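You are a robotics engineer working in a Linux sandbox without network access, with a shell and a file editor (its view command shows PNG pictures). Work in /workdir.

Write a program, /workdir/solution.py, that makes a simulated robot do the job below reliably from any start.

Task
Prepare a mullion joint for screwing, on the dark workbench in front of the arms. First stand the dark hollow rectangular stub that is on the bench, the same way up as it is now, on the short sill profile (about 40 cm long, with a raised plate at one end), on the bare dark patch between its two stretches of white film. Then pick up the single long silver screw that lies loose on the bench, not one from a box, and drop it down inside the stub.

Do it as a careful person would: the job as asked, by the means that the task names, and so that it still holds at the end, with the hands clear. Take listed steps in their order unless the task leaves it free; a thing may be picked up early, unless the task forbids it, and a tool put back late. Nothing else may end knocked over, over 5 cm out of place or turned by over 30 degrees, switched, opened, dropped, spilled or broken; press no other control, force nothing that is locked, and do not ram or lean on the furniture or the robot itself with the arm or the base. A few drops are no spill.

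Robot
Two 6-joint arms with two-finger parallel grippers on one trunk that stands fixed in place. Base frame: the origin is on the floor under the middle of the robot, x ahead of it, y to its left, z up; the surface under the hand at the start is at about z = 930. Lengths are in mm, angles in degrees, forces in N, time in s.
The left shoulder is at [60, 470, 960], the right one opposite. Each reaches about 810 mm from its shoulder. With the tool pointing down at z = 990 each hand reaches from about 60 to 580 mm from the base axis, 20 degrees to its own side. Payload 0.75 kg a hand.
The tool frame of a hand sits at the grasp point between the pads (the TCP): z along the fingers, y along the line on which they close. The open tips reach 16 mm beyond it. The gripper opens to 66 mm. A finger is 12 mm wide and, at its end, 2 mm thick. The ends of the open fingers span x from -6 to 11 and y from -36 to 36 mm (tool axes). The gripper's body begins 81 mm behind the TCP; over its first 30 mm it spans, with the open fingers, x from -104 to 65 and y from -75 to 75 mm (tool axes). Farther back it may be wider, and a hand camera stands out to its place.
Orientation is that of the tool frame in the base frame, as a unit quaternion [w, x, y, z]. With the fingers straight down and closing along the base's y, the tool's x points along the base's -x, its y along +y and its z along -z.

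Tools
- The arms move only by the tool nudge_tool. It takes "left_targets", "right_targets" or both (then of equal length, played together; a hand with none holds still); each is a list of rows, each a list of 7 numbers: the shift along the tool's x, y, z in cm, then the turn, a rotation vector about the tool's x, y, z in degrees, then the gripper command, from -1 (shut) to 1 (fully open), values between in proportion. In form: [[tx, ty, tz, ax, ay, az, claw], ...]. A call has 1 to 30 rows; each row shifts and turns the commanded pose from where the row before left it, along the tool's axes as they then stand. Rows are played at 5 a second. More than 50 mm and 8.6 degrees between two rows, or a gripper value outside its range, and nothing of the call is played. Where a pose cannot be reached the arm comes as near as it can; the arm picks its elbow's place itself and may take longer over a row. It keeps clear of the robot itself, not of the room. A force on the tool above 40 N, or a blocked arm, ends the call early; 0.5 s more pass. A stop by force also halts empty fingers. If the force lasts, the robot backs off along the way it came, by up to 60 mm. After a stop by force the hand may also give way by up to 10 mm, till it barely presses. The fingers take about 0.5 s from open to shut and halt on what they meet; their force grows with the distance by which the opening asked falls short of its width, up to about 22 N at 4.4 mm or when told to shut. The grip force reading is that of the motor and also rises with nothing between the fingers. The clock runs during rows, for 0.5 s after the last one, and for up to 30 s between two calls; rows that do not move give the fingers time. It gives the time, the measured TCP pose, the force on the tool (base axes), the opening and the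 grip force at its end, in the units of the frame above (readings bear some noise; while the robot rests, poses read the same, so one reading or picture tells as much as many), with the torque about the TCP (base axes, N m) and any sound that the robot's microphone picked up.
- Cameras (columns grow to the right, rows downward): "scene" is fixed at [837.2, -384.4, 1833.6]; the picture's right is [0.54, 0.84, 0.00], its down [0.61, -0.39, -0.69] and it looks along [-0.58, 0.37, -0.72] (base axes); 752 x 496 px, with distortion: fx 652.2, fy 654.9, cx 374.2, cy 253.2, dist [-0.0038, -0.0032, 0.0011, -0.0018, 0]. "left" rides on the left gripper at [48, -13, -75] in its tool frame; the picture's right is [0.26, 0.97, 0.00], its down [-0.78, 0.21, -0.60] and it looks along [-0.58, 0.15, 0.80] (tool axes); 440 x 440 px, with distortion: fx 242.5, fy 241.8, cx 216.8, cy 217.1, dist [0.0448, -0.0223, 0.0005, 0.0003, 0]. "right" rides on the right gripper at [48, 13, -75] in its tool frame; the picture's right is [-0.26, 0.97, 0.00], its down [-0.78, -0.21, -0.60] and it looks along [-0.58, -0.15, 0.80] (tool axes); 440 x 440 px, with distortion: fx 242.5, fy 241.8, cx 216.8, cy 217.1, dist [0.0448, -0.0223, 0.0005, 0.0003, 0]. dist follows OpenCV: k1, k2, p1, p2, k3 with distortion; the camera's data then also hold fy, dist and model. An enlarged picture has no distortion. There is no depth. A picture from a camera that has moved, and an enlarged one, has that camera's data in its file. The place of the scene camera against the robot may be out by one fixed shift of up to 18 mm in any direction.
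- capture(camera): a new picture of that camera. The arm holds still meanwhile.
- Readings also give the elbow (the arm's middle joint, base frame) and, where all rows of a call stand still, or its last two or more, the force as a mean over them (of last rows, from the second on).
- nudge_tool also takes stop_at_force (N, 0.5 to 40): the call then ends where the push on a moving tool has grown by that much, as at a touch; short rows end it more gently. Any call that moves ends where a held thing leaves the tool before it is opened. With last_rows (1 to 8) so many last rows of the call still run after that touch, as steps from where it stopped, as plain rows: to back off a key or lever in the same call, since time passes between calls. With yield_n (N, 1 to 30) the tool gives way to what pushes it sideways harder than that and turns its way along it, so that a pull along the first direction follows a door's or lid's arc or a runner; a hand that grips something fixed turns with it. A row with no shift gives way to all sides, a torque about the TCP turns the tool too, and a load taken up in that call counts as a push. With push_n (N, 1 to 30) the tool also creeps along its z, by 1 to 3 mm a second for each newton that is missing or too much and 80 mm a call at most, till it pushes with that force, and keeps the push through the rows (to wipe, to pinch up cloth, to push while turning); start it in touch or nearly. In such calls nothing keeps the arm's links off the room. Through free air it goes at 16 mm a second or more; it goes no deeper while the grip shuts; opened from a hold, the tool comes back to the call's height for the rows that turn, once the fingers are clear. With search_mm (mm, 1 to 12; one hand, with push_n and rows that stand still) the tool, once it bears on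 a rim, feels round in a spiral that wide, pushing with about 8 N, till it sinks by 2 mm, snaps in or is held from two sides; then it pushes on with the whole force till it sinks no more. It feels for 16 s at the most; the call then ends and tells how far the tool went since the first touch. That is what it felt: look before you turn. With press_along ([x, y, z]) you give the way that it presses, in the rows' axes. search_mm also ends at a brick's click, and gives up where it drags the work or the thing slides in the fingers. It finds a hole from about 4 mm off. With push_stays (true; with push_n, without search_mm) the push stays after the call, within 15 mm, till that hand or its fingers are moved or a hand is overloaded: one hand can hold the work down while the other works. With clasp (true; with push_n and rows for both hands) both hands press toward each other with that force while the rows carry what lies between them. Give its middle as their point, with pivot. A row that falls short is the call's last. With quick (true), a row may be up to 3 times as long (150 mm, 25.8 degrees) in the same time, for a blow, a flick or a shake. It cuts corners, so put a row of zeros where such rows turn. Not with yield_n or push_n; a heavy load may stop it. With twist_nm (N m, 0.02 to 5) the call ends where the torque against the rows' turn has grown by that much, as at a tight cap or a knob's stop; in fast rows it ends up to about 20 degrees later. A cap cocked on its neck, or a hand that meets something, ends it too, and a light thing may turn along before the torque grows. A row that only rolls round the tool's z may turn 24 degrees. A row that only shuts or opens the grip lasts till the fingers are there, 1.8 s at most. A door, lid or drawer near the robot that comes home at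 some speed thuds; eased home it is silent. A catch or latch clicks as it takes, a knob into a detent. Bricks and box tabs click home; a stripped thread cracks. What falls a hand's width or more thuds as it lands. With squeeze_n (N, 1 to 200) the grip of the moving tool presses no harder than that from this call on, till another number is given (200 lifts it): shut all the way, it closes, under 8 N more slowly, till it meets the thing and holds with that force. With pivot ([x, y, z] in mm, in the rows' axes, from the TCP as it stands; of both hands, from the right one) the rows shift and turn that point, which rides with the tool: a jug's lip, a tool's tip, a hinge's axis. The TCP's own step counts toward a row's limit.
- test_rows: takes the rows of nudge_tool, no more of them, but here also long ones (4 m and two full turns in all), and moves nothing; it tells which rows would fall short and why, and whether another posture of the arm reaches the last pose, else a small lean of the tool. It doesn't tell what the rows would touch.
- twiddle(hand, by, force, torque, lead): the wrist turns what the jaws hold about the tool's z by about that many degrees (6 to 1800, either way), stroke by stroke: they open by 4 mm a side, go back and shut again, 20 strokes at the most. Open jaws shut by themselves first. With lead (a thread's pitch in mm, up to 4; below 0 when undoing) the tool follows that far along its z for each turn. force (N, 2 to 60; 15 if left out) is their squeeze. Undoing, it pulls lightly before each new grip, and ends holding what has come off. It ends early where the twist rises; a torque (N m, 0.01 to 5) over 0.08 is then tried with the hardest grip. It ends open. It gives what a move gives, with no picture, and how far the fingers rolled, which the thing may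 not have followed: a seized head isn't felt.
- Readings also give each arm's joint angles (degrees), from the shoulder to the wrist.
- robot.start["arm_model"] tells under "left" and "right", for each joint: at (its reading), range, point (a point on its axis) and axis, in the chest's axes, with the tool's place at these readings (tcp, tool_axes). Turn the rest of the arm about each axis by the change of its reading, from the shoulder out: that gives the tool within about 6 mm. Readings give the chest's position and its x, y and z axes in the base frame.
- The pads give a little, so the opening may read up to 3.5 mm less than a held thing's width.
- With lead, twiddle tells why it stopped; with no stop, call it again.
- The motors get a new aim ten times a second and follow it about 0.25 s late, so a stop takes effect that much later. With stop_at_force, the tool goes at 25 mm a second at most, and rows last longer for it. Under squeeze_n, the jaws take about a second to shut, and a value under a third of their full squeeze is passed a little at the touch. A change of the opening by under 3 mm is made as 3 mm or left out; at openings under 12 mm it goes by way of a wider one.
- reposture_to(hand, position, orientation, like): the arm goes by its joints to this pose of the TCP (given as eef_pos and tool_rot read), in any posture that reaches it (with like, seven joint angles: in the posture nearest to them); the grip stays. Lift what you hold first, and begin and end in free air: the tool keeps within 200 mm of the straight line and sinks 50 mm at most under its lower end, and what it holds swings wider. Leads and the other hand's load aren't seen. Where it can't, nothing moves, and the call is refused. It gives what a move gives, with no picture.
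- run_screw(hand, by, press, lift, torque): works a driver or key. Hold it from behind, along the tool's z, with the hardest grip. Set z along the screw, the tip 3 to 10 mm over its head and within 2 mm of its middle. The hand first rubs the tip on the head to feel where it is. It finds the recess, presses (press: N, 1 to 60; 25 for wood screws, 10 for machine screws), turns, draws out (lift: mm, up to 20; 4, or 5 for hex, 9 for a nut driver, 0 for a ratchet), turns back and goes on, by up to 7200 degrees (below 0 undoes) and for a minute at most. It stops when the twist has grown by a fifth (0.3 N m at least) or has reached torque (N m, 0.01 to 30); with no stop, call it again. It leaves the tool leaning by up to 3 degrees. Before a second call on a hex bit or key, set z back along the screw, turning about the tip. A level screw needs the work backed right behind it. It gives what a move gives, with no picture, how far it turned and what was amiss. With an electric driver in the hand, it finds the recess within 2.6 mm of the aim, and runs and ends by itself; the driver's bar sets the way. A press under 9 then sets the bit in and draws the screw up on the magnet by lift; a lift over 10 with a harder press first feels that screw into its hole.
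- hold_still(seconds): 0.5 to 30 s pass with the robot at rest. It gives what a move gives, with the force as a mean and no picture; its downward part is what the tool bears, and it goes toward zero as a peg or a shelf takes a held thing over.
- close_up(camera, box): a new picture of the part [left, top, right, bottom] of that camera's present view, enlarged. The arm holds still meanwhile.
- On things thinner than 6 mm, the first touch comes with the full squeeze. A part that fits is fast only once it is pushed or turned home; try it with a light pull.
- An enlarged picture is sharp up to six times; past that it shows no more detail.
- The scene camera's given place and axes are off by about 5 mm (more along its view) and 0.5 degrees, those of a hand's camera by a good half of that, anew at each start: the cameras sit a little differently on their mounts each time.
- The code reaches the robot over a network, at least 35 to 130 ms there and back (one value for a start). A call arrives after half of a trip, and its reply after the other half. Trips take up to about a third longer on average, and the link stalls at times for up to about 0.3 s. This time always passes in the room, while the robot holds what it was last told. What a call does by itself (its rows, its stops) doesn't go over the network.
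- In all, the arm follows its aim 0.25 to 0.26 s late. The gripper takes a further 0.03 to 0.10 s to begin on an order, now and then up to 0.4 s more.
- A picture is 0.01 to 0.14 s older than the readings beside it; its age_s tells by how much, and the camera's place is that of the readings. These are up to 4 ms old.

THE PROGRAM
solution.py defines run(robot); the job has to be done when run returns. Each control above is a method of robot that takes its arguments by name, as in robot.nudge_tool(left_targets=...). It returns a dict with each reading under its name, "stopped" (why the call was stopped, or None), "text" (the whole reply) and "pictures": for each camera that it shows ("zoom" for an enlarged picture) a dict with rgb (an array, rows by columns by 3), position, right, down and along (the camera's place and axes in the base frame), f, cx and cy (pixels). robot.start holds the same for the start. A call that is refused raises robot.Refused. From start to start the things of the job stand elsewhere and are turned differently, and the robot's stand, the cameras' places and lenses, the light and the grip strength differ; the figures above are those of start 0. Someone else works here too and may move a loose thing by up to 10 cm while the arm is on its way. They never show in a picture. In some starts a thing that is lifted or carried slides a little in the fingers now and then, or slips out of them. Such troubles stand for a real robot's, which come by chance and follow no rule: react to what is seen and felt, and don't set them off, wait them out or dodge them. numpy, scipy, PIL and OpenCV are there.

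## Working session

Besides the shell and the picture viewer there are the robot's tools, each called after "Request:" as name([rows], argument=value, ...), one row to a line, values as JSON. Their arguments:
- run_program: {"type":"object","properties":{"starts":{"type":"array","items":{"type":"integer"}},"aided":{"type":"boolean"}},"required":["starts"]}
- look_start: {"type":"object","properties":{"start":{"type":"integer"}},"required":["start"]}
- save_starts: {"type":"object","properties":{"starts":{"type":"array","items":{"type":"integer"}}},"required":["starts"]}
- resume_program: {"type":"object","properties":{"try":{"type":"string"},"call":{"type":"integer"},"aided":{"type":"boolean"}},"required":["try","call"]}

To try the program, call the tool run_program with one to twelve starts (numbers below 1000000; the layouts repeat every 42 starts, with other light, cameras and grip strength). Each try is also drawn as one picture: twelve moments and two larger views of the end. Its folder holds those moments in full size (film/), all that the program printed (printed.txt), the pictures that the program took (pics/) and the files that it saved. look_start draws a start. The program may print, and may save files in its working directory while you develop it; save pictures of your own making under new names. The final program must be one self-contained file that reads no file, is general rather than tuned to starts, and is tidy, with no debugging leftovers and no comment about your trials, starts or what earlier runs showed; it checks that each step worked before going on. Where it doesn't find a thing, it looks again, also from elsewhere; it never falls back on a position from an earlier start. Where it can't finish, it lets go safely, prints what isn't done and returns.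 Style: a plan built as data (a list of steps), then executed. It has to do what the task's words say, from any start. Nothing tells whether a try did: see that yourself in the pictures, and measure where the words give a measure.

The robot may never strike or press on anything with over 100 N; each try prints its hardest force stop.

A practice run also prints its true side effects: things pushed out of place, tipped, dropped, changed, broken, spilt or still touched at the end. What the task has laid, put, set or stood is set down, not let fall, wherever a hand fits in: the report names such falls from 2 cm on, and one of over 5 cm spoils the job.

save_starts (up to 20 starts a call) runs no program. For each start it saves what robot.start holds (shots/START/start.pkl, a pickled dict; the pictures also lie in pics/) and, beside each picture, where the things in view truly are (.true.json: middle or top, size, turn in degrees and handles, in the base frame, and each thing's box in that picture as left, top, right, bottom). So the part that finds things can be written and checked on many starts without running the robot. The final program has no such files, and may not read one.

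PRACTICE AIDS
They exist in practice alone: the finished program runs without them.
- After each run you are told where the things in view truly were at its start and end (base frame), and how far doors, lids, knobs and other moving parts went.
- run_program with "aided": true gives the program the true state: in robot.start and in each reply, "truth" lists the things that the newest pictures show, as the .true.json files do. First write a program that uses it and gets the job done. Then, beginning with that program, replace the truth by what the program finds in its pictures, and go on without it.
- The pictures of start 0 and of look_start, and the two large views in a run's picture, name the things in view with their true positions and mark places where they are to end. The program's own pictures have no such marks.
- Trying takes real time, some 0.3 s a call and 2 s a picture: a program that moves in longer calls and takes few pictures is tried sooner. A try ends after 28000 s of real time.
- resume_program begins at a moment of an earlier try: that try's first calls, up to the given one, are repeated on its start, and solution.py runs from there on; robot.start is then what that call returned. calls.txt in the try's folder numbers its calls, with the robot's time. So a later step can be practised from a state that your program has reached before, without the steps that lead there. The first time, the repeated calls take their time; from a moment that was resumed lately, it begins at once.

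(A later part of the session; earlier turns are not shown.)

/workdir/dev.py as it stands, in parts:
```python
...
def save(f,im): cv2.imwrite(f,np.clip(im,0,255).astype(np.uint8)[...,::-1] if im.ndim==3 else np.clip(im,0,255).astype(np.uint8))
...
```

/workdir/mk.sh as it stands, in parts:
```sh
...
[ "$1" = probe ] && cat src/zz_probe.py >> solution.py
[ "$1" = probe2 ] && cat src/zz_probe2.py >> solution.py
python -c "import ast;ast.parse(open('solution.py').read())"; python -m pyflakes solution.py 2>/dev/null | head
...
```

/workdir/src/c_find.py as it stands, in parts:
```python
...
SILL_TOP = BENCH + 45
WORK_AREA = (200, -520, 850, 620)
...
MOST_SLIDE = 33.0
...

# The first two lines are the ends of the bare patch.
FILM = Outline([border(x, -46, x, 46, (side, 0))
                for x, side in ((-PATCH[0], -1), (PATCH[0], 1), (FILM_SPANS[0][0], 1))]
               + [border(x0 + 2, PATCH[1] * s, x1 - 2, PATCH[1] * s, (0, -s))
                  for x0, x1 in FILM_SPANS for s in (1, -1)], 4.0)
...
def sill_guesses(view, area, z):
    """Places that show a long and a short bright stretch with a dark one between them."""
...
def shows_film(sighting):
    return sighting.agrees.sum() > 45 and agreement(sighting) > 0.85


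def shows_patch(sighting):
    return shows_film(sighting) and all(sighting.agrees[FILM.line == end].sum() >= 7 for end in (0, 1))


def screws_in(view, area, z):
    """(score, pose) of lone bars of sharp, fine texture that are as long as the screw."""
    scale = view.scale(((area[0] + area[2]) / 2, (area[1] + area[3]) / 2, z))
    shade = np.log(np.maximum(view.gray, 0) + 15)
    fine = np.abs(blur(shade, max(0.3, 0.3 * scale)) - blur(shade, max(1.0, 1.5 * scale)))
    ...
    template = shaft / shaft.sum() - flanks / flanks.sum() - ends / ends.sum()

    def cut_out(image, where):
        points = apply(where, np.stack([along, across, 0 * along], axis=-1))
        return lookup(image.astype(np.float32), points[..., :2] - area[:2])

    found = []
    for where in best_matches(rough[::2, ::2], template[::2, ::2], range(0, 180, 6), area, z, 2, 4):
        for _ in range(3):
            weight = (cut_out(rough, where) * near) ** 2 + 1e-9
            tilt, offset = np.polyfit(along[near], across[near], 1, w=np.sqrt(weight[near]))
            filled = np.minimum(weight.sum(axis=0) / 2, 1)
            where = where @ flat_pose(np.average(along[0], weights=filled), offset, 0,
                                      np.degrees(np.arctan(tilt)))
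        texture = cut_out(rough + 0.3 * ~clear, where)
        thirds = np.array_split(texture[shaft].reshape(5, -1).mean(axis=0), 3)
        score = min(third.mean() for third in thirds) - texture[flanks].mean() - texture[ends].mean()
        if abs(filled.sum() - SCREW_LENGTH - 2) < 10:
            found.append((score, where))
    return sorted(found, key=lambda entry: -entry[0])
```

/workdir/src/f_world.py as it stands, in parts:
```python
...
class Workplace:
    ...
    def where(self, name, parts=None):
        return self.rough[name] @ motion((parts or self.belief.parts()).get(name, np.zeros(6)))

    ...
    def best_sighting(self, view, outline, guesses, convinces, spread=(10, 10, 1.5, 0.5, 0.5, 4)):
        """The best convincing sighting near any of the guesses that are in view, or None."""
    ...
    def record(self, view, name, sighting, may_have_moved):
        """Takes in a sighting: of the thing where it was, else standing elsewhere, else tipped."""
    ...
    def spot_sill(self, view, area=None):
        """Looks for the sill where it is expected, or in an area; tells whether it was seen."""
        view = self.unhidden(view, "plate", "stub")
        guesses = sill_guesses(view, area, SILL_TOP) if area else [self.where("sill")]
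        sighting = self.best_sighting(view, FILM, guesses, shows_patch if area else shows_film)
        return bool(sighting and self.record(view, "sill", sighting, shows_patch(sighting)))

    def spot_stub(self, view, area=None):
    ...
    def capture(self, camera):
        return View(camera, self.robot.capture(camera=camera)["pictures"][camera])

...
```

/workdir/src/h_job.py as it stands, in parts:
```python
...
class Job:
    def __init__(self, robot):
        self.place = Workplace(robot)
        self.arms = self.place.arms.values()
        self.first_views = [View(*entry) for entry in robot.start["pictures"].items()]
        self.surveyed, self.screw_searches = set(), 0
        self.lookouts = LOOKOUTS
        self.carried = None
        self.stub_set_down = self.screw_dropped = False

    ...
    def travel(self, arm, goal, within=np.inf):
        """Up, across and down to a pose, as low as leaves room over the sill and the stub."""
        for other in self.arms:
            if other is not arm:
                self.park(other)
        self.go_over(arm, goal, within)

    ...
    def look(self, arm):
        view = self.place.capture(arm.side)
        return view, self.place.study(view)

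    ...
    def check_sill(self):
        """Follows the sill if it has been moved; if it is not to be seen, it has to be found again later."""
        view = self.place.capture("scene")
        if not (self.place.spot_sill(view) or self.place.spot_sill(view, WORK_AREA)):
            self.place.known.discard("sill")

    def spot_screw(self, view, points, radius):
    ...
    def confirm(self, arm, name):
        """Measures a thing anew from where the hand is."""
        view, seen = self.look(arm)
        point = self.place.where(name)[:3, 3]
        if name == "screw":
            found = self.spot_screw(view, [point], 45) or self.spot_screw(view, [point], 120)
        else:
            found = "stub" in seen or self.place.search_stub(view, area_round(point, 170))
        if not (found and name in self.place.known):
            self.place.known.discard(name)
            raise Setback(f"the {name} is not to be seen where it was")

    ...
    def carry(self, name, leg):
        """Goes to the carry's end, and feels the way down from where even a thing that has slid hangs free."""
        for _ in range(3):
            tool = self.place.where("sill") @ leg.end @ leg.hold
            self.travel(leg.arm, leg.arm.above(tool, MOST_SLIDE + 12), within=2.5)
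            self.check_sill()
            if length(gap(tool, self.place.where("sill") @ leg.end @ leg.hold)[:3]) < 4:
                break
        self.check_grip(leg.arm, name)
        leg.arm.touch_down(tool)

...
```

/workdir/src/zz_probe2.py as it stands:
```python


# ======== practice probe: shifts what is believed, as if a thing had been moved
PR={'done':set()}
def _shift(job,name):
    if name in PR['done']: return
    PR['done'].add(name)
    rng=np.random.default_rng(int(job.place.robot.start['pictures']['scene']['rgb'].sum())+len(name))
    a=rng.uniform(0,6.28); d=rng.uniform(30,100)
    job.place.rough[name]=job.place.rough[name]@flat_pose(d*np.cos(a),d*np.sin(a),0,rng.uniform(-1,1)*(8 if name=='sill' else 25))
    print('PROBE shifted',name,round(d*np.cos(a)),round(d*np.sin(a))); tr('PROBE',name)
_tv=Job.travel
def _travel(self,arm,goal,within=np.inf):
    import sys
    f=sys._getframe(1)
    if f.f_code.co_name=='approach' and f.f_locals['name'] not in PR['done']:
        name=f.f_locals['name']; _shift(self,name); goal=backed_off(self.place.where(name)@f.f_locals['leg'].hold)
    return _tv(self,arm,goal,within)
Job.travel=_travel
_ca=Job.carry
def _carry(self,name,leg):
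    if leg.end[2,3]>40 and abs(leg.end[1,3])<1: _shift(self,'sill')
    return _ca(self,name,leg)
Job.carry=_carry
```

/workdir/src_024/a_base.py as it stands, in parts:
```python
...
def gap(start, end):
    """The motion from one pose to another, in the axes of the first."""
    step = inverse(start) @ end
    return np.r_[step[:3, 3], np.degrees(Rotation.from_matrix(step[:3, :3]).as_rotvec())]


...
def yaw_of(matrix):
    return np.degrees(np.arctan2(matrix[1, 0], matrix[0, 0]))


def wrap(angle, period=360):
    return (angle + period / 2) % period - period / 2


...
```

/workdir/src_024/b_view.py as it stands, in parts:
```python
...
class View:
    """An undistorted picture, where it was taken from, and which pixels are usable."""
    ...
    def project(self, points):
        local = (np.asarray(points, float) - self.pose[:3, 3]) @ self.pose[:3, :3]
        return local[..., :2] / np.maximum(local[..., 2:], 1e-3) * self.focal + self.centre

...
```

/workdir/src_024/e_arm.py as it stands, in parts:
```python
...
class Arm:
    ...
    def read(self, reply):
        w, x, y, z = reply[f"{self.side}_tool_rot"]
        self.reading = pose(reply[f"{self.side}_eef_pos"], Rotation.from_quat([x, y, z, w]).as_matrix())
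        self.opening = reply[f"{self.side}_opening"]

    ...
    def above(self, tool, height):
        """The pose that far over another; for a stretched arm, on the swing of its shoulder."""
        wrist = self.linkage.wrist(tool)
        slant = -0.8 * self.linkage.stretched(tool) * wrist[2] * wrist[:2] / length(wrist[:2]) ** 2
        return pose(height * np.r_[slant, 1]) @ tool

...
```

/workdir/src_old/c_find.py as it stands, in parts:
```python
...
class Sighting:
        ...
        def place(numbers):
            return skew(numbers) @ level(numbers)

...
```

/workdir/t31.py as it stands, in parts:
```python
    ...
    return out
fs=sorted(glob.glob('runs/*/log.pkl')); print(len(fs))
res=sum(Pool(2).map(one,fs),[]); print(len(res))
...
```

Request:
run_program(starts=[153,154,155,156,157,158], aided=true)

```text
start 153: the program ran to its end; ended at 1298 s after 411 calls; force stops 0; side effects: none; picture: runs/026_start153/film.png
truly, at the start (base frame, mm): grey mullion stub middle [335.0, 3.0, 955.0], turned -132.0 degrees; sill profile top top [550.0, 40.0, 975.0], turned 180.0 degrees; long screw middle [445.0, -141.0, 934.0], turned 33.0 degrees; grey mullion stub bore top [338.0, 6.0, 930.0], turned -132.0 degrees; sill end channel middle [548.0, 153.0, 959.0], slid to 9.0 (shut 0.0, open 20.0); front sill screw middle [550.0, -150.0, 964.0], turned 180.0 degrees; rear sill screw middle [550.0, -210.0, 964.0], turned 180.0 degrees; short sill profile middle [550.0, -50.0, 952.0], turned 180.0 degrees; grey air screwdriver spindle middle [585.0, -269.0, 951.0], turned to 0.0 degrees (shut 0.0, open 360.0); grey air screwdriver direction switch middle [560.0, -390.0, 953.0], slid to 0.0 (shut 0.0, open 12.0)
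truly, at the end (base frame, mm): grey mullion stub middle [580.0, 104.0, 1000.0], turned -13.0 degrees; sill profile top top [550.0, 42.0, 975.0], turned 180.0 degrees; long screw middle [445.0, -141.0, 934.0], turned 33.0 degrees; scrap tin middle [560.0, -530.0, 960.0], turned 180.0 degrees; grey air screwdriver direction switch middle [560.0, -390.0, 953.0], slid to 0.0 (shut 0.0, open 12.0); hand screwdriver middle [645.0, 449.0, 945.0], turned -12.0 degrees; grey air screwdriver middle [673.0, -359.0, 947.0], turned 90.0 degrees; black-topped battery middle [574.0, -674.0, 953.0], turned -95.0 degrees; grey air screwdriver trigger middle [624.0, -357.0, 950.0], slid to -0.0 (shut 0.0, open 6.0); second connector near cheek middle [630.0, 318.0, 947.0], slid to 3.2 (shut 0.0, open 3.0); second connector screw middle [630.0, 300.0, 959.0], turned to 1800.0 degrees (shut 0.0, open 1800.0); mullion connector middle [630.0, 300.0, 945.0], turned 180.0 degrees; second connector far cheek middle [630.0, 281.0, 947.0], slid to 3.2 (shut 0.0, open 3.0)
truly, parts that move: sill end channel slides from 0 (shut) to 20 (open) mm: 9 at the start, 9 to 9 on the way, 9 at the end; grey air screwdriver spindle turns from 0 (shut) to 360 (open) degrees: 0 at the start, 0 to 0 on the way, 0 at the end; grey air screwdriver direction switch slides from 0 (shut) to 12 (open) mm: 0 at the start, 0 to 0 on the way, 0 at the end; second connector screw turns from 0 (shut) to 1800 (open) degrees: 1800 at the start, 1800 to 1800 on the way, 1800 at the end; second connector near cheek slides from 0 (shut) to 3 (open) mm: 3.2 at the start, 3.2 to 3.2 on the way, 3.2 at the end; second connector far cheek slides from 0 (shut) to 3 (open) mm: 3.2 at the start, 3.2 to 3.2 on the way, 3.2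 at the end; grey air screwdriver trigger slides from 0 (shut) to 6 (open) mm: -0 at the start, -0 to -0 on the way, -0 at the end; spray bottle trigger turns from 0 (shut) to 20 (open) degrees: -0 at the start, -0 to -0 on the way, -0 at the end
PROBE shifted stub 48 -28
PROBE shifted sill 48 -28
NOT DONE: find the sill and the stub
Done: have the stub the right way up
NOT DONE: stand the stub on the bare patch
Done: find the screw
NOT DONE: drop the screw into the stub
Done: take the hands clear

start 154: the program ran to its end; ended at 1282 s after 404 calls; force stops 0; side effects: none; picture: runs/026_start154/film.png
truly, at the start (base frame, mm): grey mullion stub middle [374.0, -91.0, 955.0], turned -92.0 degrees; sill profile top top [550.0, 40.0, 975.0], turned 180.0 degrees; long screw middle [441.0, -166.0, 934.0], turned -40.0 degrees; front sill screw middle [550.0, -150.0, 964.0], turned 180.0 degrees; hand screwdriver middle [645.0, 449.0, 945.0], turned -12.0 degrees; short sill profile middle [550.0, -50.0, 952.0], turned 180.0 degrees; grey air screwdriver spindle middle [585.0, -269.0, 951.0], turned to 0.0 degrees (shut 0.0, open 360.0); second connector near cheek middle [630.0, 319.0, 947.0], slid to 3.2 (shut 0.0, open 3.0); second connector screw middle [630.0, 300.0, 959.0], turned to 1800.0 degrees (shut 0.0, open 1800.0); mullion connector middle [630.0, 300.0, 945.0], turned 180.0 degrees; second connector far cheek middle [630.0, 281.0, 947.0], slid to 3.2 (shut 0.0, open 3.0)
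truly, at the end (base frame, mm): grey mullion stub middle [552.0, -4.0, 1000.0], turned -171.0 degrees; sill profile top top [550.0, 40.0, 975.0], turned 180.0 degrees; long screw middle [441.0, -166.0, 934.0], turned -40.0 degrees; grey mullion stub bore top [556.0, -4.0, 975.0], turned -171.0 degrees; scrap tin middle [560.0, -530.0, 960.0], turned -180.0 degrees; grey air screwdriver direction switch middle [560.0, -390.0, 953.0], slid to 0.0 (shut 0.0, open 12.0); aluminium scrap middle [560.0, -549.0, 939.0], turned -90.0 degrees; hand screwdriver middle [645.0, 449.0, 945.0], turned -12.0 degrees; grey air screwdriver middle [673.0, -359.0, 947.0], turned 90.0 degrees; black-topped battery middle [575.0, -673.0, 953.0], turned -95.0 degrees; grey air screwdriver trigger middle [624.0, -356.0, 950.0], slid to -0.0 (shut 0.0, open 6.0); grey air screwdriver spindle middle [585.0, -269.0, 951.0], turned to 0.0 degrees (shut 0.0, open 360.0); second connector near cheek middle [630.0, 319.0, 947.0], slid to 3.2 (shut 0.0, open 3.0); second connector screw middle [630.0, 300.0, 959.0], turned to 1800.0 degrees (shut 0.0, open 1800.0); mullion connector middle [630.0, 300.0, 945.0], turned 180.0 degrees; second connector far cheek middle [630.0, 281.0, 947.0], slid to 3.2 (shut 0.0, open 3.0)
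truly, parts that move: grey air screwdriver spindle turns from 0 (shut) to 360 (open) degrees: 0 at the start, 0 to 0 on the way, 0 at the end; second connector near cheek slides from 0 (shut) to 3 (open) mm: 3.2 at the start, 3.2 to 3.2 on the way, 3.2 at the end; second connector screw turns from 0 (shut) to 1800 (open) degrees: 1800 at the start, 1800 to 1800 on the way, 1800 at the end; second connector far cheek slides from 0 (shut) to 3 (open) mm: 3.2 at the start, 3.2 to 3.2 on the way, 3.2 at the end; grey air screwdriver trigger slides from 0 (shut) to 6 (open) mm: -0 at the start, -0 to -0 on the way, -0 at the end; sill end channel slides from 0 (shut) to 20 (open) mm: 9 at the start, 9 to 9 on the way, 9 at the end; grey air screwdriver direction switch slides from 0 (shut) to 12 (open) mm: 0 at the start, 0 to 0 on the way, 0 at the end; spray bottle trigger turns from 0 (shut) to 20 (open) degrees: -0 at the start, -0 to -0 on the way, -0 at the end
PROBE shifted stub -59 -4
PROBE shifted sill -59 -4
Trying to stand the stub on the bare patch: stopped in row 5 (left hand): the held thing left the tool; the commanded pose is now the measured one
Trying to stand the stub on the bare patch: stopped in row 5 (right hand): the held thing left the tool; the commanded pose is now the measured one
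NOT DONE: find the sill and the stub
Done: have the stub the right way up
NOT DONE: stand the stub on the bare patch
Done: find the screw
NOT DONE: drop the screw into the stub
Done: take the hands clear

start 155: the program ran to its end; ended at 194 s after 109 calls; force stops 1, the hardest at 40 N; side effects: none; picture: runs/026_start155/film.png
truly, at the start (base frame, mm): grey mullion stub middle [434.0, -45.0, 955.0], turned 1.0 degrees; sill profile top top [650.0, -60.0, 975.0], turned 180.0 degrees; long screw middle [536.0, -239.0, 934.0], turned 84.0 degrees; grey mullion stub bore top [430.0, -45.0, 930.0], turned 1.0 degrees; front sill screw middle [650.0, -250.0, 964.0], turned 180.0 degrees; short sill profile middle [650.0, -150.0, 952.0], turned 180.0 degrees; rear sill screw middle [650.0, -310.0, 964.0], turned 180.0 degrees
truly, at the end (base frame, mm): grey mullion stub middle [653.0, -46.0, 1000.0], turned 11.0 degrees; sill profile top top [650.0, -60.0, 975.0], turned 180.0 degrees; long screw middle [650.0, -47.0, 979.0], turned 10.0 degrees; grey mullion stub bore top [649.0, -47.0, 975.0], turned 11.0 degrees; grey air screwdriver direction switch middle [660.0, -490.0, 953.0], slid to 0.0 (shut 0.0, open 12.0); rear sill screw middle [650.0, -310.0, 964.0], turned 180.0 degrees
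truly, parts that move: sill end channel slides from 0 (shut) to 20 (open) mm: 9 at the start, 9 to 9 on the way, 9 at the end; grey air screwdriver spindle turns from 0 (shut) to 360 (open) degrees: 0 at the start, 0 to 0 on the way, 0 at the end; grey air screwdriver trigger slides from 0 (shut) to 6 (open) mm: -0 at the start, -0 to -0 on the way, -0 at the end; spray bottle trigger turns from 0 (shut) to 20 (open) degrees: -0 at the start, -0 to -0 on the way, -0 at the end; second connector far cheek slides from 0 (shut) to 3 (open) mm: 3.2 at the start, 3.2 to 3.2 on the way, 3.2 at the end; second connector screw turns from 0 (shut) to 1800 (open) degrees: 1800 at the start, 1800 to 1800 on the way, 1800 at the end; grey air screwdriver direction switch slides from 0 (shut) to 12 (open) mm: 0 at the start, 0 to 0 on the way, 0 at the end
PROBE shifted stub 37 -30
PROBE shifted sill 37 -30
Trying to stand the stub on the bare patch: the right hand did not follow
Trying to have the stub the right way up: no hand can take the fallen stub to its goal from where it is
PROBE shifted screw 18 -98
Done: find the sill and the stub
Done: have the stub the right way up
Done: stand the stub on the bare patch
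Done: find the screw
Done: drop the screw into the stub
Done: take the hands clear

start 156: the program ran to its end; ended at 293 s after 169 calls; force stops 0; side effects: none; picture: runs/026_start156/film.png
truly, at the start (base frame, mm): grey mullion stub middle [354.0, 105.0, 955.0], turned -132.0 degrees; sill profile top top [550.0, 40.0, 975.0], turned 180.0 degrees; long screw middle [461.0, -128.0, 934.0], turned -90.0 degrees; grey mullion stub bore top [357.0, 108.0, 930.0], turned -132.0 degrees; sill end channel middle [548.0, 153.0, 959.0], slid to 9.0 (shut 0.0, open 20.0); front sill screw middle [550.0, -150.0, 964.0], turned 180.0 degrees; rear sill screw middle [550.0, -210.0, 964.0], turned 180.0 degrees; short sill profile middle [550.0, -50.0, 952.0], turned 180.0 degrees; second connector screw middle [630.0, 300.0, 959.0], turned to 1800.0 degrees (shut 0.0, open 1800.0); second connector far cheek middle [630.0, 281.0, 947.0], slid to 3.2 (shut 0.0, open 3.0); mullion connector middle [630.0, 300.0, 945.0], turned 180.0 degrees; grey air screwdriver spindle middle [585.0, -269.0, 951.0], turned to 0.0 degrees (shut 0.0, open 360.0); second connector near cheek middle [630.0, 318.0, 947.0], slid to 3.2 (shut 0.0, open 3.0); grey air screwdriver direction switch middle [560.0, -390.0, 953.0], slid to 0.0 (shut 0.0, open 12.0)
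truly, at the end (base frame, mm): grey mullion stub middle [554.0, 52.0, 1000.0], turned -5.0 degrees; sill profile top top [550.0, 40.0, 975.0], turned 180.0 degrees; long screw middle [552.0, 50.0, 977.0], turned 9.0 degrees; grey mullion stub bore top [550.0, 53.0, 975.0], turned -5.0 degrees; scrap tin middle [560.0, -530.0, 960.0], turned 180.0 degrees; grey air screwdriver direction switch middle [560.0, -390.0, 953.0], slid to 0.0 (shut 0.0, open 12.0); aluminium scrap middle [560.0, -530.0, 939.0], turned -90.0 degrees; aluminium scrap middle [560.0, -549.0, 939.0], turned -90.0 degrees; grey air screwdriver middle [673.0, -359.0, 947.0], turned 90.0 degrees; black-topped battery middle [574.0, -674.0, 953.0], turned -95.0 degrees; grey air screwdriver trigger middle [624.0, -357.0, 950.0], slid to -0.0 (shut 0.0, open 6.0); grey air screwdriver spindle middle [585.0, -269.0, 951.0], turned to 0.0 degrees (shut 0.0, open 360.0); rear sill screw middle [550.0, -210.0, 964.0], turned 180.0 degrees; mullion connector middle [630.0, 300.0, 945.0], turned 180.0 degrees
truly, parts that move: sill end channel slides from 0 (shut) to 20 (open) mm: 9 at the start, 9 to 9 on the way, 9 at the end; second connector screw turns from 0 (shut) to 1800 (open) degrees: 1800 at the start, 1800 to 1800 on the way, 1800 at the end; second connector far cheek slides from 0 (shut) to 3 (open) mm: 3.2 at the start, 3.2 to 3.2 on the way, 3.2 at the end; grey air screwdriver spindle turns from 0 (shut) to 360 (open) degrees: 0 at the start, 0 to 0 on the way, 0 at the end; second connector near cheek slides from 0 (shut) to 3 (open) mm: 3.2 at the start, 3.2 to 3.2 on the way, 3.2 at the end; grey air screwdriver direction switch slides from 0 (shut) to 12 (open) mm: 0 at the start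, 0 to 0 on the way, 0 at the end; grey air screwdriver trigger slides from 0 (shut) to 6 (open) mm: -0 at the start, -0 to -0 on the way, -0 at the end; spray bottle trigger turns from 0 (shut) to 20 (open) degrees: -0 at the start, -0 to -0 on the way, -0 at the end
PROBE shifted stub -60 -64
PROBE shifted sill -60 -64
Trying to stand the stub on the bare patch: the left hand did not follow
Trying to have the stub the right way up: no hand can take the fallen stub to its goal from where it is
PROBE shifted screw -47 -74
Done: find the sill and the stub
Done: have the stub the right way up
Done: stand the stub on the bare patch
Done: find the screw
Done: drop the screw into the stub
Done: take the hands clear

start 157: the program ran to its end; ended at 1304 s after 407 calls; force stops 0; side effects: none; picture: runs/026_start157/film.png
truly, at the start (base frame, mm): grey mullion stub middle [387.0, 15.0, 955.0], turned 63.0 degrees; sill profile top top [600.0, 90.0, 975.0], turned 180.0 degrees; long screw middle [453.0, -96.0, 934.0], turned -125.0 degrees; grey mullion stub bore top [385.0, 11.0, 930.0], turned 63.0 degrees; front sill screw middle [600.0, -100.0, 964.0], turned 180.0 degrees; rear sill screw middle [600.0, -160.0, 964.0], turned 180.0 degrees; sill end channel middle [598.0, 204.0, 959.0], slid to 9.0 (shut 0.0, open 20.0); short sill profile middle [600.0, 0.0, 952.0], turned 180.0 degrees; grey air screwdriver spindle middle [635.0, -219.0, 951.0], turned to 0.0 degrees (shut 0.0, open 360.0)
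truly, at the end (base frame, mm): grey mullion stub middle [637.0, 167.0, 1000.0], turned 156.0 degrees; sill profile top top [600.0, 91.0, 975.0], turned -180.0 degrees; long screw middle [453.0, -96.0, 934.0], turned -125.0 degrees; grey mullion stub bore top [641.0, 165.0, 975.0], turned 156.0 degrees; scrap tin middle [610.0, -480.0, 960.0], turned -180.0 degrees; grey air screwdriver direction switch middle [610.0, -340.0, 953.0], slid to 0.0 (shut 0.0, open 12.0); black-topped battery middle [625.0, -623.0, 953.0], turned -95.0 degrees; hand screwdriver middle [695.0, 499.0, 945.0], turned -12.0 degrees
truly, parts that move: sill end channel slides from 0 (shut) to 20 (open) mm: 9 at the start, 9 to 9 on the way, 9 at the end; grey air screwdriver spindle turns from 0 (shut) to 360 (open) degrees: 0 at the start, 0 to 0 on the way, 0 at the end; grey air screwdriver direction switch slides from 0 (shut) to 12 (open) mm: 0 at the start, 0 to 0 on the way, 0 at the end; grey air screwdriver trigger slides from 0 (shut) to 6 (open) mm: -0 at the start, -0 to -0 on the way, -0 at the end; second connector far cheek slides from 0 (shut) to 3 (open) mm: 3.2 at the start, 3.2 to 3.2 on the way, 3.2 at the end; second connector screw turns from 0 (shut) to 1800 (open) degrees: 1800 at the start, 1800 to 1800 on the way, 1800 at the end; second connector near cheek slides from 0 (shut) to 3 (open) mm: 3.2 at the start, 3.2 to 3.2 on the way, 3.2 at the end
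PROBE shifted stub 73 -38
PROBE shifted sill 73 -38
NOT DONE: find the sill and the stub
Done: have the stub the right way up
NOT DONE: stand the stub on the bare patch
Done: find the screw
NOT DONE: drop the screw into the stub
Done: take the hands clear

start 158: the program ran to its end; ended at 1191 s after 366 calls; force stops 0; side effects: none; picture: runs/026_start158/film.png
truly, at the start (base frame, mm): grey mullion stub middle [442.0, 60.0, 955.0], turned -173.0 degrees; sill profile top top [600.0, 90.0, 975.0], turned 180.0 degrees; long screw middle [475.0, -85.0, 934.0], turned -49.0 degrees; grey mullion stub bore top [446.0, 60.0, 930.0], turned -173.0 degrees; scrap tin middle [610.0, -480.0, 960.0], turned -180.0 degrees; aluminium scrap middle [610.0, -499.0, 939.0], turned -90.0 degrees; grey air screwdriver direction switch middle [610.0, -340.0, 953.0], slid to 0.0 (shut 0.0, open 12.0); sill end channel middle [598.0, 204.0, 959.0], slid to 9.0 (shut 0.0, open 20.0); black-topped battery middle [625.0, -623.0, 953.0], turned -95.0 degrees; short sill profile middle [600.0, 0.0, 952.0], turned 180.0 degrees; grey air screwdriver middle [723.0, -309.0, 947.0], turned 90.0 degrees
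truly, at the end (base frame, mm): grey mullion stub middle [571.0, 98.0, 1000.0], turned 169.0 degrees; sill profile top top [600.0, 90.0, 975.0], turned 180.0 degrees; long screw middle [475.0, -85.0, 934.0], turned -49.0 degrees; grey mullion stub bore top [575.0, 97.0, 975.0], turned 169.0 degrees; scrap tin middle [610.0, -480.0, 960.0], turned -180.0 degrees; aluminium scrap middle [610.0, -499.0, 939.0], turned -90.0 degrees; grey air screwdriver direction switch middle [610.0, -340.0, 953.0], slid to 0.0 (shut 0.0, open 12.0); hand screwdriver middle [695.0, 499.0, 945.0], turned -12.0 degrees; black-topped battery middle [625.0, -623.0, 953.0], turned -95.0 degrees
truly, parts that move: grey air screwdriver direction switch slides from 0 (shut) to 12 (open) mm: 0 at the start, 0 to 0 on the way, 0 at the end; sill end channel slides from 0 (shut) to 20 (open) mm: 9 at the start, 9 to 9 on the way, 9 at the end; second connector near cheek slides from 0 (shut) to 3 (open) mm: 3.2 at the start, 3.2 to 3.2 on the way, 3.2 at the end; second connector far cheek slides from 0 (shut) to 3 (open) mm: 3.2 at the start, 3.2 to 3.2 on the way, 3.2 at the end; grey air screwdriver spindle turns from 0 (shut) to 360 (open) degrees: 0 at the start, 0 to 0 on the way, 0 at the end; grey air screwdriver trigger slides from 0 (shut) to 6 (open) mm: -0 at the start, -0 to -0 on the way, -0 at the end; second connector screw turns from 0 (shut) to 1800 (open) degrees: 1800 at the start, 1800 to 1800 on the way, 1800 at the end
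PROBE shifted stub -9 30
Trying to stand the stub on the bare patch: no hand can take the stub to its goal from where it is
PROBE shifted sill -9 30
NOT DONE: find the sill and the stub
Done: have the stub the right way up
NOT DONE: stand the stub on the bare patch
Done: find the screw
NOT DONE: drop the screw into the stub
Done: take the hands clear
```

```bash
cd /workdir && grep -c 'CHECK_SILL True' runs/026_start*/trace.txt; grep -c 'CHECK_SILL False' runs/026_start*/trace.txt; for s in 155 156; do echo "== $s"; awk '/PROBE sill/{f=1} f' runs/026_start$s/trace.txt | grep -vE 'truth screw|screws|near' | cut -c1-170 | awk '!/moved [lr] 1 /' | head -28; done; echo == 158;  awk '/PROBE stub/{f=1} f' runs/026_start158/trace.txt | grep -vE 'truth screw|screws|near' | cut -c1-190 | head -16
```

```text
runs/026_start153/trace.txt:0
runs/026_start154/trace.txt:0
runs/026_start155/trace.txt:1
runs/026_start156/trace.txt:2
runs/026_start157/trace.txt:0
runs/026_start158/trace.txt:0
runs/026_start153/trace.txt:1
runs/026_start154/trace.txt:1
runs/026_start155/trace.txt:1
runs/026_start156/trace.txt:1
runs/026_start157/trace.txt:1
runs/026_start158/trace.txt:1
== 155
 23  41.8 PROBE sill
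 25  54.6     moved r 58 [628.5 -49.1 1040.2 | 9.1 54.3 -0.3] err [ 0.1  0.9 -6. ] op 53.4 F [-7. -6.  1.]
 26  55.9     moved r 4 [629.1 -51.0 1042.4 | 8.8 54.1 -0.3] err [ 0.7 -1.  -3.8] op 53.4 F [-13. -13.  -3.]
 27  55.9       truth  stub [645.0, -44.0, 1040.0] 9.0 tilt 4
 27  55.9     sight scene film seen 0.78 agr 0.96 n 161
 27  55.9     record sill False pre [ 37.2 -30.    0.1   0.5  -0.1  -6.1] post [ 37.2 -30.    0.1   0.5  -0.1  -6.1] [686.5 -5.5 975.0 y83.8] [-5.  -5.3  2.4  0.3  0.4 -0
 27  55.9     nosight scene film
 27  55.9   CHECK_SILL False
 40  67.4 RECOVER
 40  67.4 SET_DOWN stub
 41  68.5 STOPPED stopped in row 3 (right hand): the force on the tool passed its limit at 40 N (the readings are from after the stop); the commanded pose is now the meas
 41  68.5 LET_GO
 42  69.4     grip 65.6 -> 65.5 [643.9 -40.6 995.2 | 11.0 55.8 -2.9]
 43  74.8     moved r 22 [615.9 -49.6 1061.5 | 11.4 55.8 -4.1] err [ 0.7 -5.2  1.6] op 65.5 F [-10. -13.  -4.]
 44  75.5     grip 66.0 -> 65.5 [615.4 -49.4 1061.6 | 11.4 55.8 -4.1]
 45  75.5       truth  stub [658.0, -35.0, 1000.0] 9.0 tilt 0
 45  75.5     nosight scene rim
 45  75.5     fallen scene [('0.00', '[666.0 -30.1 984.0 y9.1]'), ('0.34', '[659.1 13.4 984.0 y-170.9]'), ('0.05', '[674.0 -80.7 984.0 y9.5]'), ('0.01', '[666.8 -37.3 984
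 45  75.5     sight scene film seen 0.95 agr 0.97 n 196
 45  75.5     record sill True pre None post [-0.2  0.1 -0.5  0.4 -0.   0. ] [656.6 -42.4 975.0 y89.8] [-5.2 -5.1  2.2  0.3  0.4 -0.4]
 45  75.5 PICK_UP fallen stub
 45  75.5 RECOVER
 45  75.5 LET_GO
 45  75.5     grip 66.0 -> 65.5 [615.2 -49.2 1061.6 | 11.5 55.8 -4.1]
 46  82.9     moved r 16 [580.2 -59.4 1141.6 | 10.8 57.4 -3.0] err [-2.8 -3.3 15.4] op 65.5 F [ 2.  1. -5.]
 46  82.9     grip 66.0 -> 65.5 [580.2 -59.4 1141.6 | 10.8 57.4 -3.0]
 47  82.9       truth  stub [658.0, -35.0, 1000.0] 9.0 tilt 0
 47  82.9     sight scene rim seen 1.00 agr 1.00 n 173
== 156
 24  45.7 PROBE sill
 27  62.3     moved l 73 [566.2 42.4 1028.7 | -3.9 43.3 1.8] err [  0.6  -1.4 -20.7] op 53.4 F [-7.  9. -5.]
 28  63.9     moved l 5 [564.6 42.9 1040.5 | -3.1 44.0 0.4] err [-1.1 -0.9 -8.9] op 53.4 F [ 10. -11.   5.]
 29  65.3     moved l 4 [565.1 44.1 1059.8 | -1.7 46.0 -1.4] err [-0.5  0.2 10.4] op 53.4 F [ 19. -24.   4.]
 30  67.0     moved l 5 [564.3 44.8 1052.0 | -2.4 44.9 -0.3] err [-1.3  0.9  2.6] op 53.4 F [ 5. -6.  6.]
 31  67.0       truth  stub [570.0, 45.0, 1046.0] -3.0 tilt 1
 31  67.0     nosight scene film
 31  67.0     nosight scene film
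 31  67.0   CHECK_SILL False
 42  76.9 RECOVER
 42  76.9 SET_DOWN stub
 43  80.0 LET_GO
 44  80.8     grip 65.8 -> 65.6 [546.5 65.6 1045.2 | -9.7 36.8 9.7]
 45  86.6     moved l 26 [504.0 92.3 1139.7 | -8.6 38.8 8.1] err [-2.3  6.  22. ] op 65.6 F [-10.  15. -12.]
 46  87.4     grip 66.0 -> 65.6 [503.9 92.3 1140.1 | -8.4 38.8 8.1]
 47  87.4       truth  stub [547.0, 65.0, 1000.0] 4.0 tilt 0
 47  87.4     nosight scene rim
 47  87.4     fallen scene [('1.19', '[540.8 72.1 984.0 y3.4]'), ('0.41', '[538.2 116.0 984.0 y-176.6]'), ('0.15', '[544.1 20.7 984.0 y3.0]'), ('1.19', '[541.8 64.6 984.0
 47  87.4     sight scene film seen 1.00 agr 0.99 n 210
 47  87.4     record sill True pre None post [ 0.9 -0.5  2.7  0.5 -0.2 -0. ] [543.6 59.4 975.0 y90.1] [-0.1 -1.2 -8.5  0.1  0.4  0.1]
 47  87.4 PICK_UP fallen stub
 47  87.4 RECOVER
 48  87.4       truth  stub [547.0, 65.0, 1000.0] 4.0 tilt 0
 48  87.4     sight scene rim seen 0.78 agr 1.00 n 135
 48  87.4     record stub True pre None post [ 0.   0.1  0.2  0.  -0.   0. ] [539.6 64.9 1025.0 y3.9] [-0.1 -1.3 -8.5  0.1  0.4  0.1]
 48  87.4 PICK_UP stub
 48  87.4   leg stub left cost 9.9 [0.0 0.0 -22.0 | 0.0 50.0 0.0] 66.0 [-5.0 0.0 50.0 y-95.0]
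 48  87.4 SURVEY
== 158
 13  26.4 PROBE stub
 14  29.4     moved l 11 [431.1 39.6 1029.1 | -10.4 45.2 -0.5] err [ 0.2 -1.   1.3] op 66.1 F [ 2. -2.  7.]
 14  29.4 CONFIRM stub
 15  29.4       truth  stub [442.0, 60.0, 955.0] -173.0 tilt 0
 15  29.4     nosight left rim
 15  29.4     sight left film seen 0.41 agr 1.00 n 87
 15  29.4     record sill True pre [ 1.1 -2.  -0.6 -0.2  0.1 -0.3] post [ 0.6 -1.9 -0.5 -0.3  0.1 -0.3] [599.7 113.6 975.0 y89.8] [-0.6  0.1 -0.3  2.4  0.6 -2.  -1.3  1.   4.2]
 15  29.4     sight left rim seen 1.00 agr 0.89 n 154
 15  29.4     record stub True pre [ -2.7 150.8 -50.2  -1.8   1.5  79.1] post [-0.3 -5.2  0.3 -2.  -0.  -2.5] [613.8 38.5 1025.0 y87.8] [-0.7  0.4 -0.7  2.5  0.7 -2.  -1.3  1.   4.2]
 15  29.4 RECOVER
 15  29.4 LET_GO
 15  29.4     grip 66.0 -> 66.1 [432.0 39.1 1029.3 | -10.3 45.3 -0.4]
 16  33.9     moved l 11 [409.7 43.6 1098.8 | -9.7 45.9 -0.8] err [ 2.1 -0.2 -0.1] op 66.1 F [ 1. -0. -9.]
 16  33.9     grip 66.0 -> 66.1 [409.7 43.6 1098.8 | -9.7 45.9 -0.8]
 17  33.9       truth  stub [442.0, 60.0, 955.0] -173.0 tilt 0
 17  33.9     sight scene rim seen 1.00 agr 0.99 n 172
```

```bash
cd /workdir && python - <<'E'
exec(open('dev.py').read())
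import re
ims=[]
for s in range(153,159):
    d='runs/026_start%d'%s
    L=pickle.load(open(d+'/log.pkl','rb'))
    t=open(d+'/trace.txt').read(); t=t[t.index('PROBE sill'):]
    i=int(re.search(r'(\d+) +\S+ +CHECK_SILL',t).group(1))
    j=[k for k in range(i+1,len(L)) if L[k][0]=='capture' and L[k][1]['camera']=='scene'][1]
    z=[x for x in L[0][2]['truth'] if x['name']=='sill profile top'][0]['top']
    col=[]
    for n in (i,j):
        pic=L[n][2]['pictures']['scene']; cx,cy=View('scene',pic).project(np.add(z,(0,-60,0.))).astype(int)
        im=np.pad(pic['rgb'],((200,200),(200,200),(0,0)))[cy+60:cy+300,cx+60:cx+340]; col.append(im)
    ims.append(np.vstack(col))
save('v/a.png',np.hstack(ims))
E
```

```text
(no output)
```

View /workdir/v/a.png

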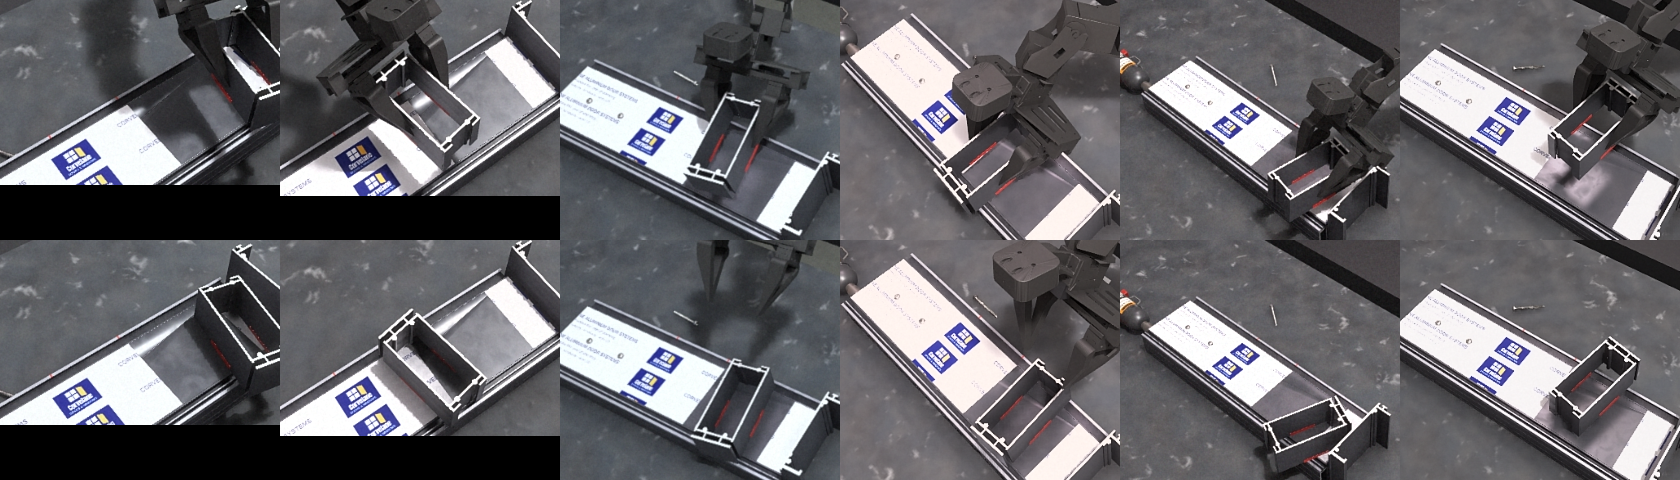

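```bash
cd /workdir && awk '$1>=27 && $1<=41' runs/026_start155/trace.txt | grep -E 'moved|leg' | cut -c1-130; awk '$1>=31 && $1<=43' runs/026_start156/trace.txt | grep -E 'moved' | cut -c1-130; grep -h ' leg stub' runs/026_start15[56]/trace.txt | head -5
```

```text
 28  58.0     moved r 1 [631.9 -49.5 1002.1 | 11.7 50.9 -4.6] err [-28.7 -30.6 -36.4] op 53.4 F [-5. -5. 14.]
 29  58.8     moved r 1 [634.1 -47.4 1001.5 | 11.5 51.7 -4.1] err [-27.  -29.1 -33. ] op 53.6 F [-10. -10.  14.]
 30  59.6     moved r 1 [636.0 -46.0 1000.5 | 11.1 52.3 -3.5] err [-25.7 -28.3 -30. ] op 53.6 F [ 1.  4. 18.]
 31  60.6     moved r 1 [636.5 -46.2 1000.4 | 11.2 52.6 -3.8] err [-25.8 -29.  -26. ] op 53.6 F [ 5.  5. 21.]
 32  61.4     moved r 1 [637.2 -45.6 1000.0 | 11.4 53.0 -3.8] err [-25.7 -29.  -22.4] op 53.6 F [-13. -12.  15.]
 33  62.1     moved r 1 [637.6 -45.3 1000.0 | 11.4 53.0 -3.8] err [-25.8 -29.3 -18.4] op 53.6 F [-13. -12.  17.]
 34  62.9     moved r 1 [638.4 -44.4 999.9 | 11.5 53.4 -3.9] err [-25.6 -29.  -14.5] op 53.6 F [-0.  1. 22.]
 35  63.6     moved r 1 [639.2 -43.8 999.7 | 11.4 53.6 -3.6] err [-25.4 -28.9 -10.7] op 53.6 F [-12. -10.  20.]
 36  64.4     moved r 1 [641.0 -42.9 998.5 | 11.5 54.3 -3.8] err [-24.2 -28.5  -8. ] op 53.6 F [ 5.  8. 25.]
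 37  65.1     moved r 1 [641.1 -42.8 998.5 | 11.5 54.3 -3.6] err [-24.6 -29.   -4. ] op 53.6 F [-8. -5. 24.]
 38  65.9     moved r 1 [641.9 -41.9 998.1 | 11.4 54.7 -3.3] err [-24.5 -28.7  -0.4] op 53.6 F [-15. -15.  21.]
 39  66.7     moved r 1 [641.9 -41.8 998.1 | 11.4 54.7 -3.3] err [-25.  -29.2   3.6] op 53.6 F [-10.  -8.  25.]
 32  68.9     moved l 1 [568.0 40.9 1012.6 | -5.9 41.9 4.7] err [-33.   37.7 -35.4] op 53.4 F [-10.  12.  11.]
 33  69.7     moved l 1 [568.6 40.4 1007.2 | -6.1 41.7 5.0] err [-33.   38.  -36.8] op 53.4 F [-3.  3. 15.]
 34  70.5     moved l 1 [570.5 38.1 1003.4 | -6.0 41.8 4.5] err [-31.8  36.3 -36.7] op 53.4 F [-3.  1. 14.]
 35  71.3     moved l 1 [570.8 37.7 1006.1 | -5.4 42.2 4.0] err [-32.1  36.7 -29.9] op 53.4 F [-4.  3. 15.]
 36  72.1     moved l 1 [570.8 37.6 1006.0 | -5.4 42.2 4.0] err [-32.7  37.4 -26. ] op 53.4 F [-5.  6. 18.]
 37  73.0     moved l 1 [571.3 37.4 1005.9 | -5.4 42.5 4.0] err [-32.9  37.8 -22.1] op 53.4 F [-8.  8. 19.]
 38  73.7     moved l 1 [573.6 35.5 1002.8 | -4.9 43.0 3.4] err [-31.2  36.7 -21.2] op 53.8 F [-5.  5. 19.]
 39  74.5     moved l 1 [574.3 34.9 1004.5 | -4.9 43.4 3.3] err [-31.1  36.8 -15.5] op 53.8 F [-7.  5. 22.]
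 40  75.3     moved l 1 [575.2 34.4 1006.3 | -4.9 43.9 3.2] err [-30.9  37.   -9.8] op 53.8 F [-5.  5. 23.]
 41  76.1     moved l 1 [575.3 34.4 1004.3 | -5.1 43.8 3.4] err [-31.3  37.7  -7.7] op 53.8 F [-8.  8. 25.]
  6   5.7   leg stub right cost 18.6 [-20.0 0.0 -22.0 | 0.0 55.0 0.0] 66.0 [-5.0 0.0 50.0 y-75.0]
 15  30.3   leg stub right cost 16.5 [-20.0 0.0 -22.0 | 0.0 55.0 0.0] 66.0 [-5.0 0.0 50.0 y-75.0]
 17  33.9   leg stub right cost 16.4 [-20.0 0.0 -22.0 | 0.0 55.0 0.0] 66.0 [-5.0 0.0 50.0 y-75.0]
 47  82.9   leg stub right cost 35.0 [-30.0 0.0 -22.0 | 0.0 55.0 0.0] 66.0 [-5.0 0.0 50.0 y-80.0]
 49  88.1   leg stub right cost 30.5 [-30.0 0.0 -22.0 | 0.0 55.0 0.0] 66.0 [-5.0 0.0 50.0 y-80.0]
```

```bash
cd /workdir && grep -c 'record sill False' runs/01[78]_start*/trace.txt runs/024_start*/trace.txt | grep -v ':0'; grep -c 'record stub False' runs/01[78]_start*/trace.txt runs/024_start*/trace.txt | grep -v ':0'; python - <<'E'
def sub(f,a,b):
    s=open(f).read(); assert s.count(a)==1,(f,a,s.count(a)); open(f,'w').write(s.replace(a,b))
c='src/c_find.py'; h='src/h_job.py'; f='src/f_world.py'
sub(h,'''        for _ in range(3):
            tool = self.place.where("sill") @ leg.end @ leg.hold
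            self.travel(leg.arm, leg.arm.above(tool, MOST_SLIDE + 12), within=2.5)
            self.check_sill()
            if length(gap(tool, self.place.where("sill") @ leg.end @ leg.hold)[:3]) < 4:
                break
''','''        tool = self.place.where("sill") @ leg.end @ leg.hold
        self.travel(leg.arm, leg.arm.above(tool, MOST_SLIDE + 12), within=2.5)
''')
sub(h,'''        """Follows the sill if it has been moved; if it is not to be seen, it has to be found again later."""
        view = self.place.capture("scene")
        if not (self.place.spot_sill(view) or self.place.spot_sill(view, WORK_AREA)):
            self.place.known.discard("sill")
''','''        """Looks with the scene camera whether the sill has been moved."""
        view = self.place.capture("scene")
        if not self.place.spot_sill(view):
            self.place.spot_sill(view, WORK_AREA)
''')
sub(h,'''        view, seen = self.look(arm)
        point = self''','''        view, seen = self.look(arm)
        if "sill" not in seen:
            self.check_sill()
        point = self''')
sub(c,'''# The first two lines are the ends of the bare patch.''','''# The first three lines run across the sill: the two ends of the bare patch, and the film's far end.''')
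sub(c,'''def shows_patch(sighting):
    return shows_film(sighting) and all(sighting.agrees[FILM.line == end].sum() >= 7 for end in (0, 1))
''','''def shows_patch(sighting):
    return shows_film(sighting) and all(sighting.agrees[FILM.line == end].sum() >= 7 for end in (0, 1))


def shows_two_ends(sighting):
    """Whether it fixes the sill's place, provided that it is known which way round the sill lies."""
    return shows_film(sighting) and sum(sighting.agrees[FILM.line == end].sum() >= 7 for end in (0, 1, 2)) >= 2
''')
sub(f,'''        guesses = sill_guesses(view, area, SILL_TOP) if area else [self.where("sill")]
        sighting = self.best_sighting(view, FILM, guesses, shows_patch if area else shows_film)
        return bool(sighting and self.record(view, "sill", sighting, shows_patch(sighting)))
''','''        if not area:
            guesses, convinces = [self.where("sill")], shows_film
        elif "sill" in self.rough:
            guesses = [guess for guess in sill_guesses(view, area, SILL_TOP)
                       if abs(wrap(yaw_of(guess) - yaw_of(self.where("sill")))) < 60]
            convinces = shows_two_ends
        else:
            guesses, convinces = sill_guesses(view, area, SILL_TOP), shows_patch
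        sighting = self.best_sighting(view, FILM, guesses, convinces)
        return bool(sighting and self.record(view, "sill", sighting, bool(area) or shows_patch(sighting)))
''')
s=open('src/zz_probe2.py').read()
s=s[:s.index('_ca=Job.carry')].replace("_shift(self,name); goal","_shift(self,name); name=='stub' and _shift(self,'sill'); goal").replace("+len(name))","+sum(map(ord,name)))")
open('src/zz_probe2.py','w').write(s)
E
./mk.sh probe2
```

```text
1525 solution.py
```

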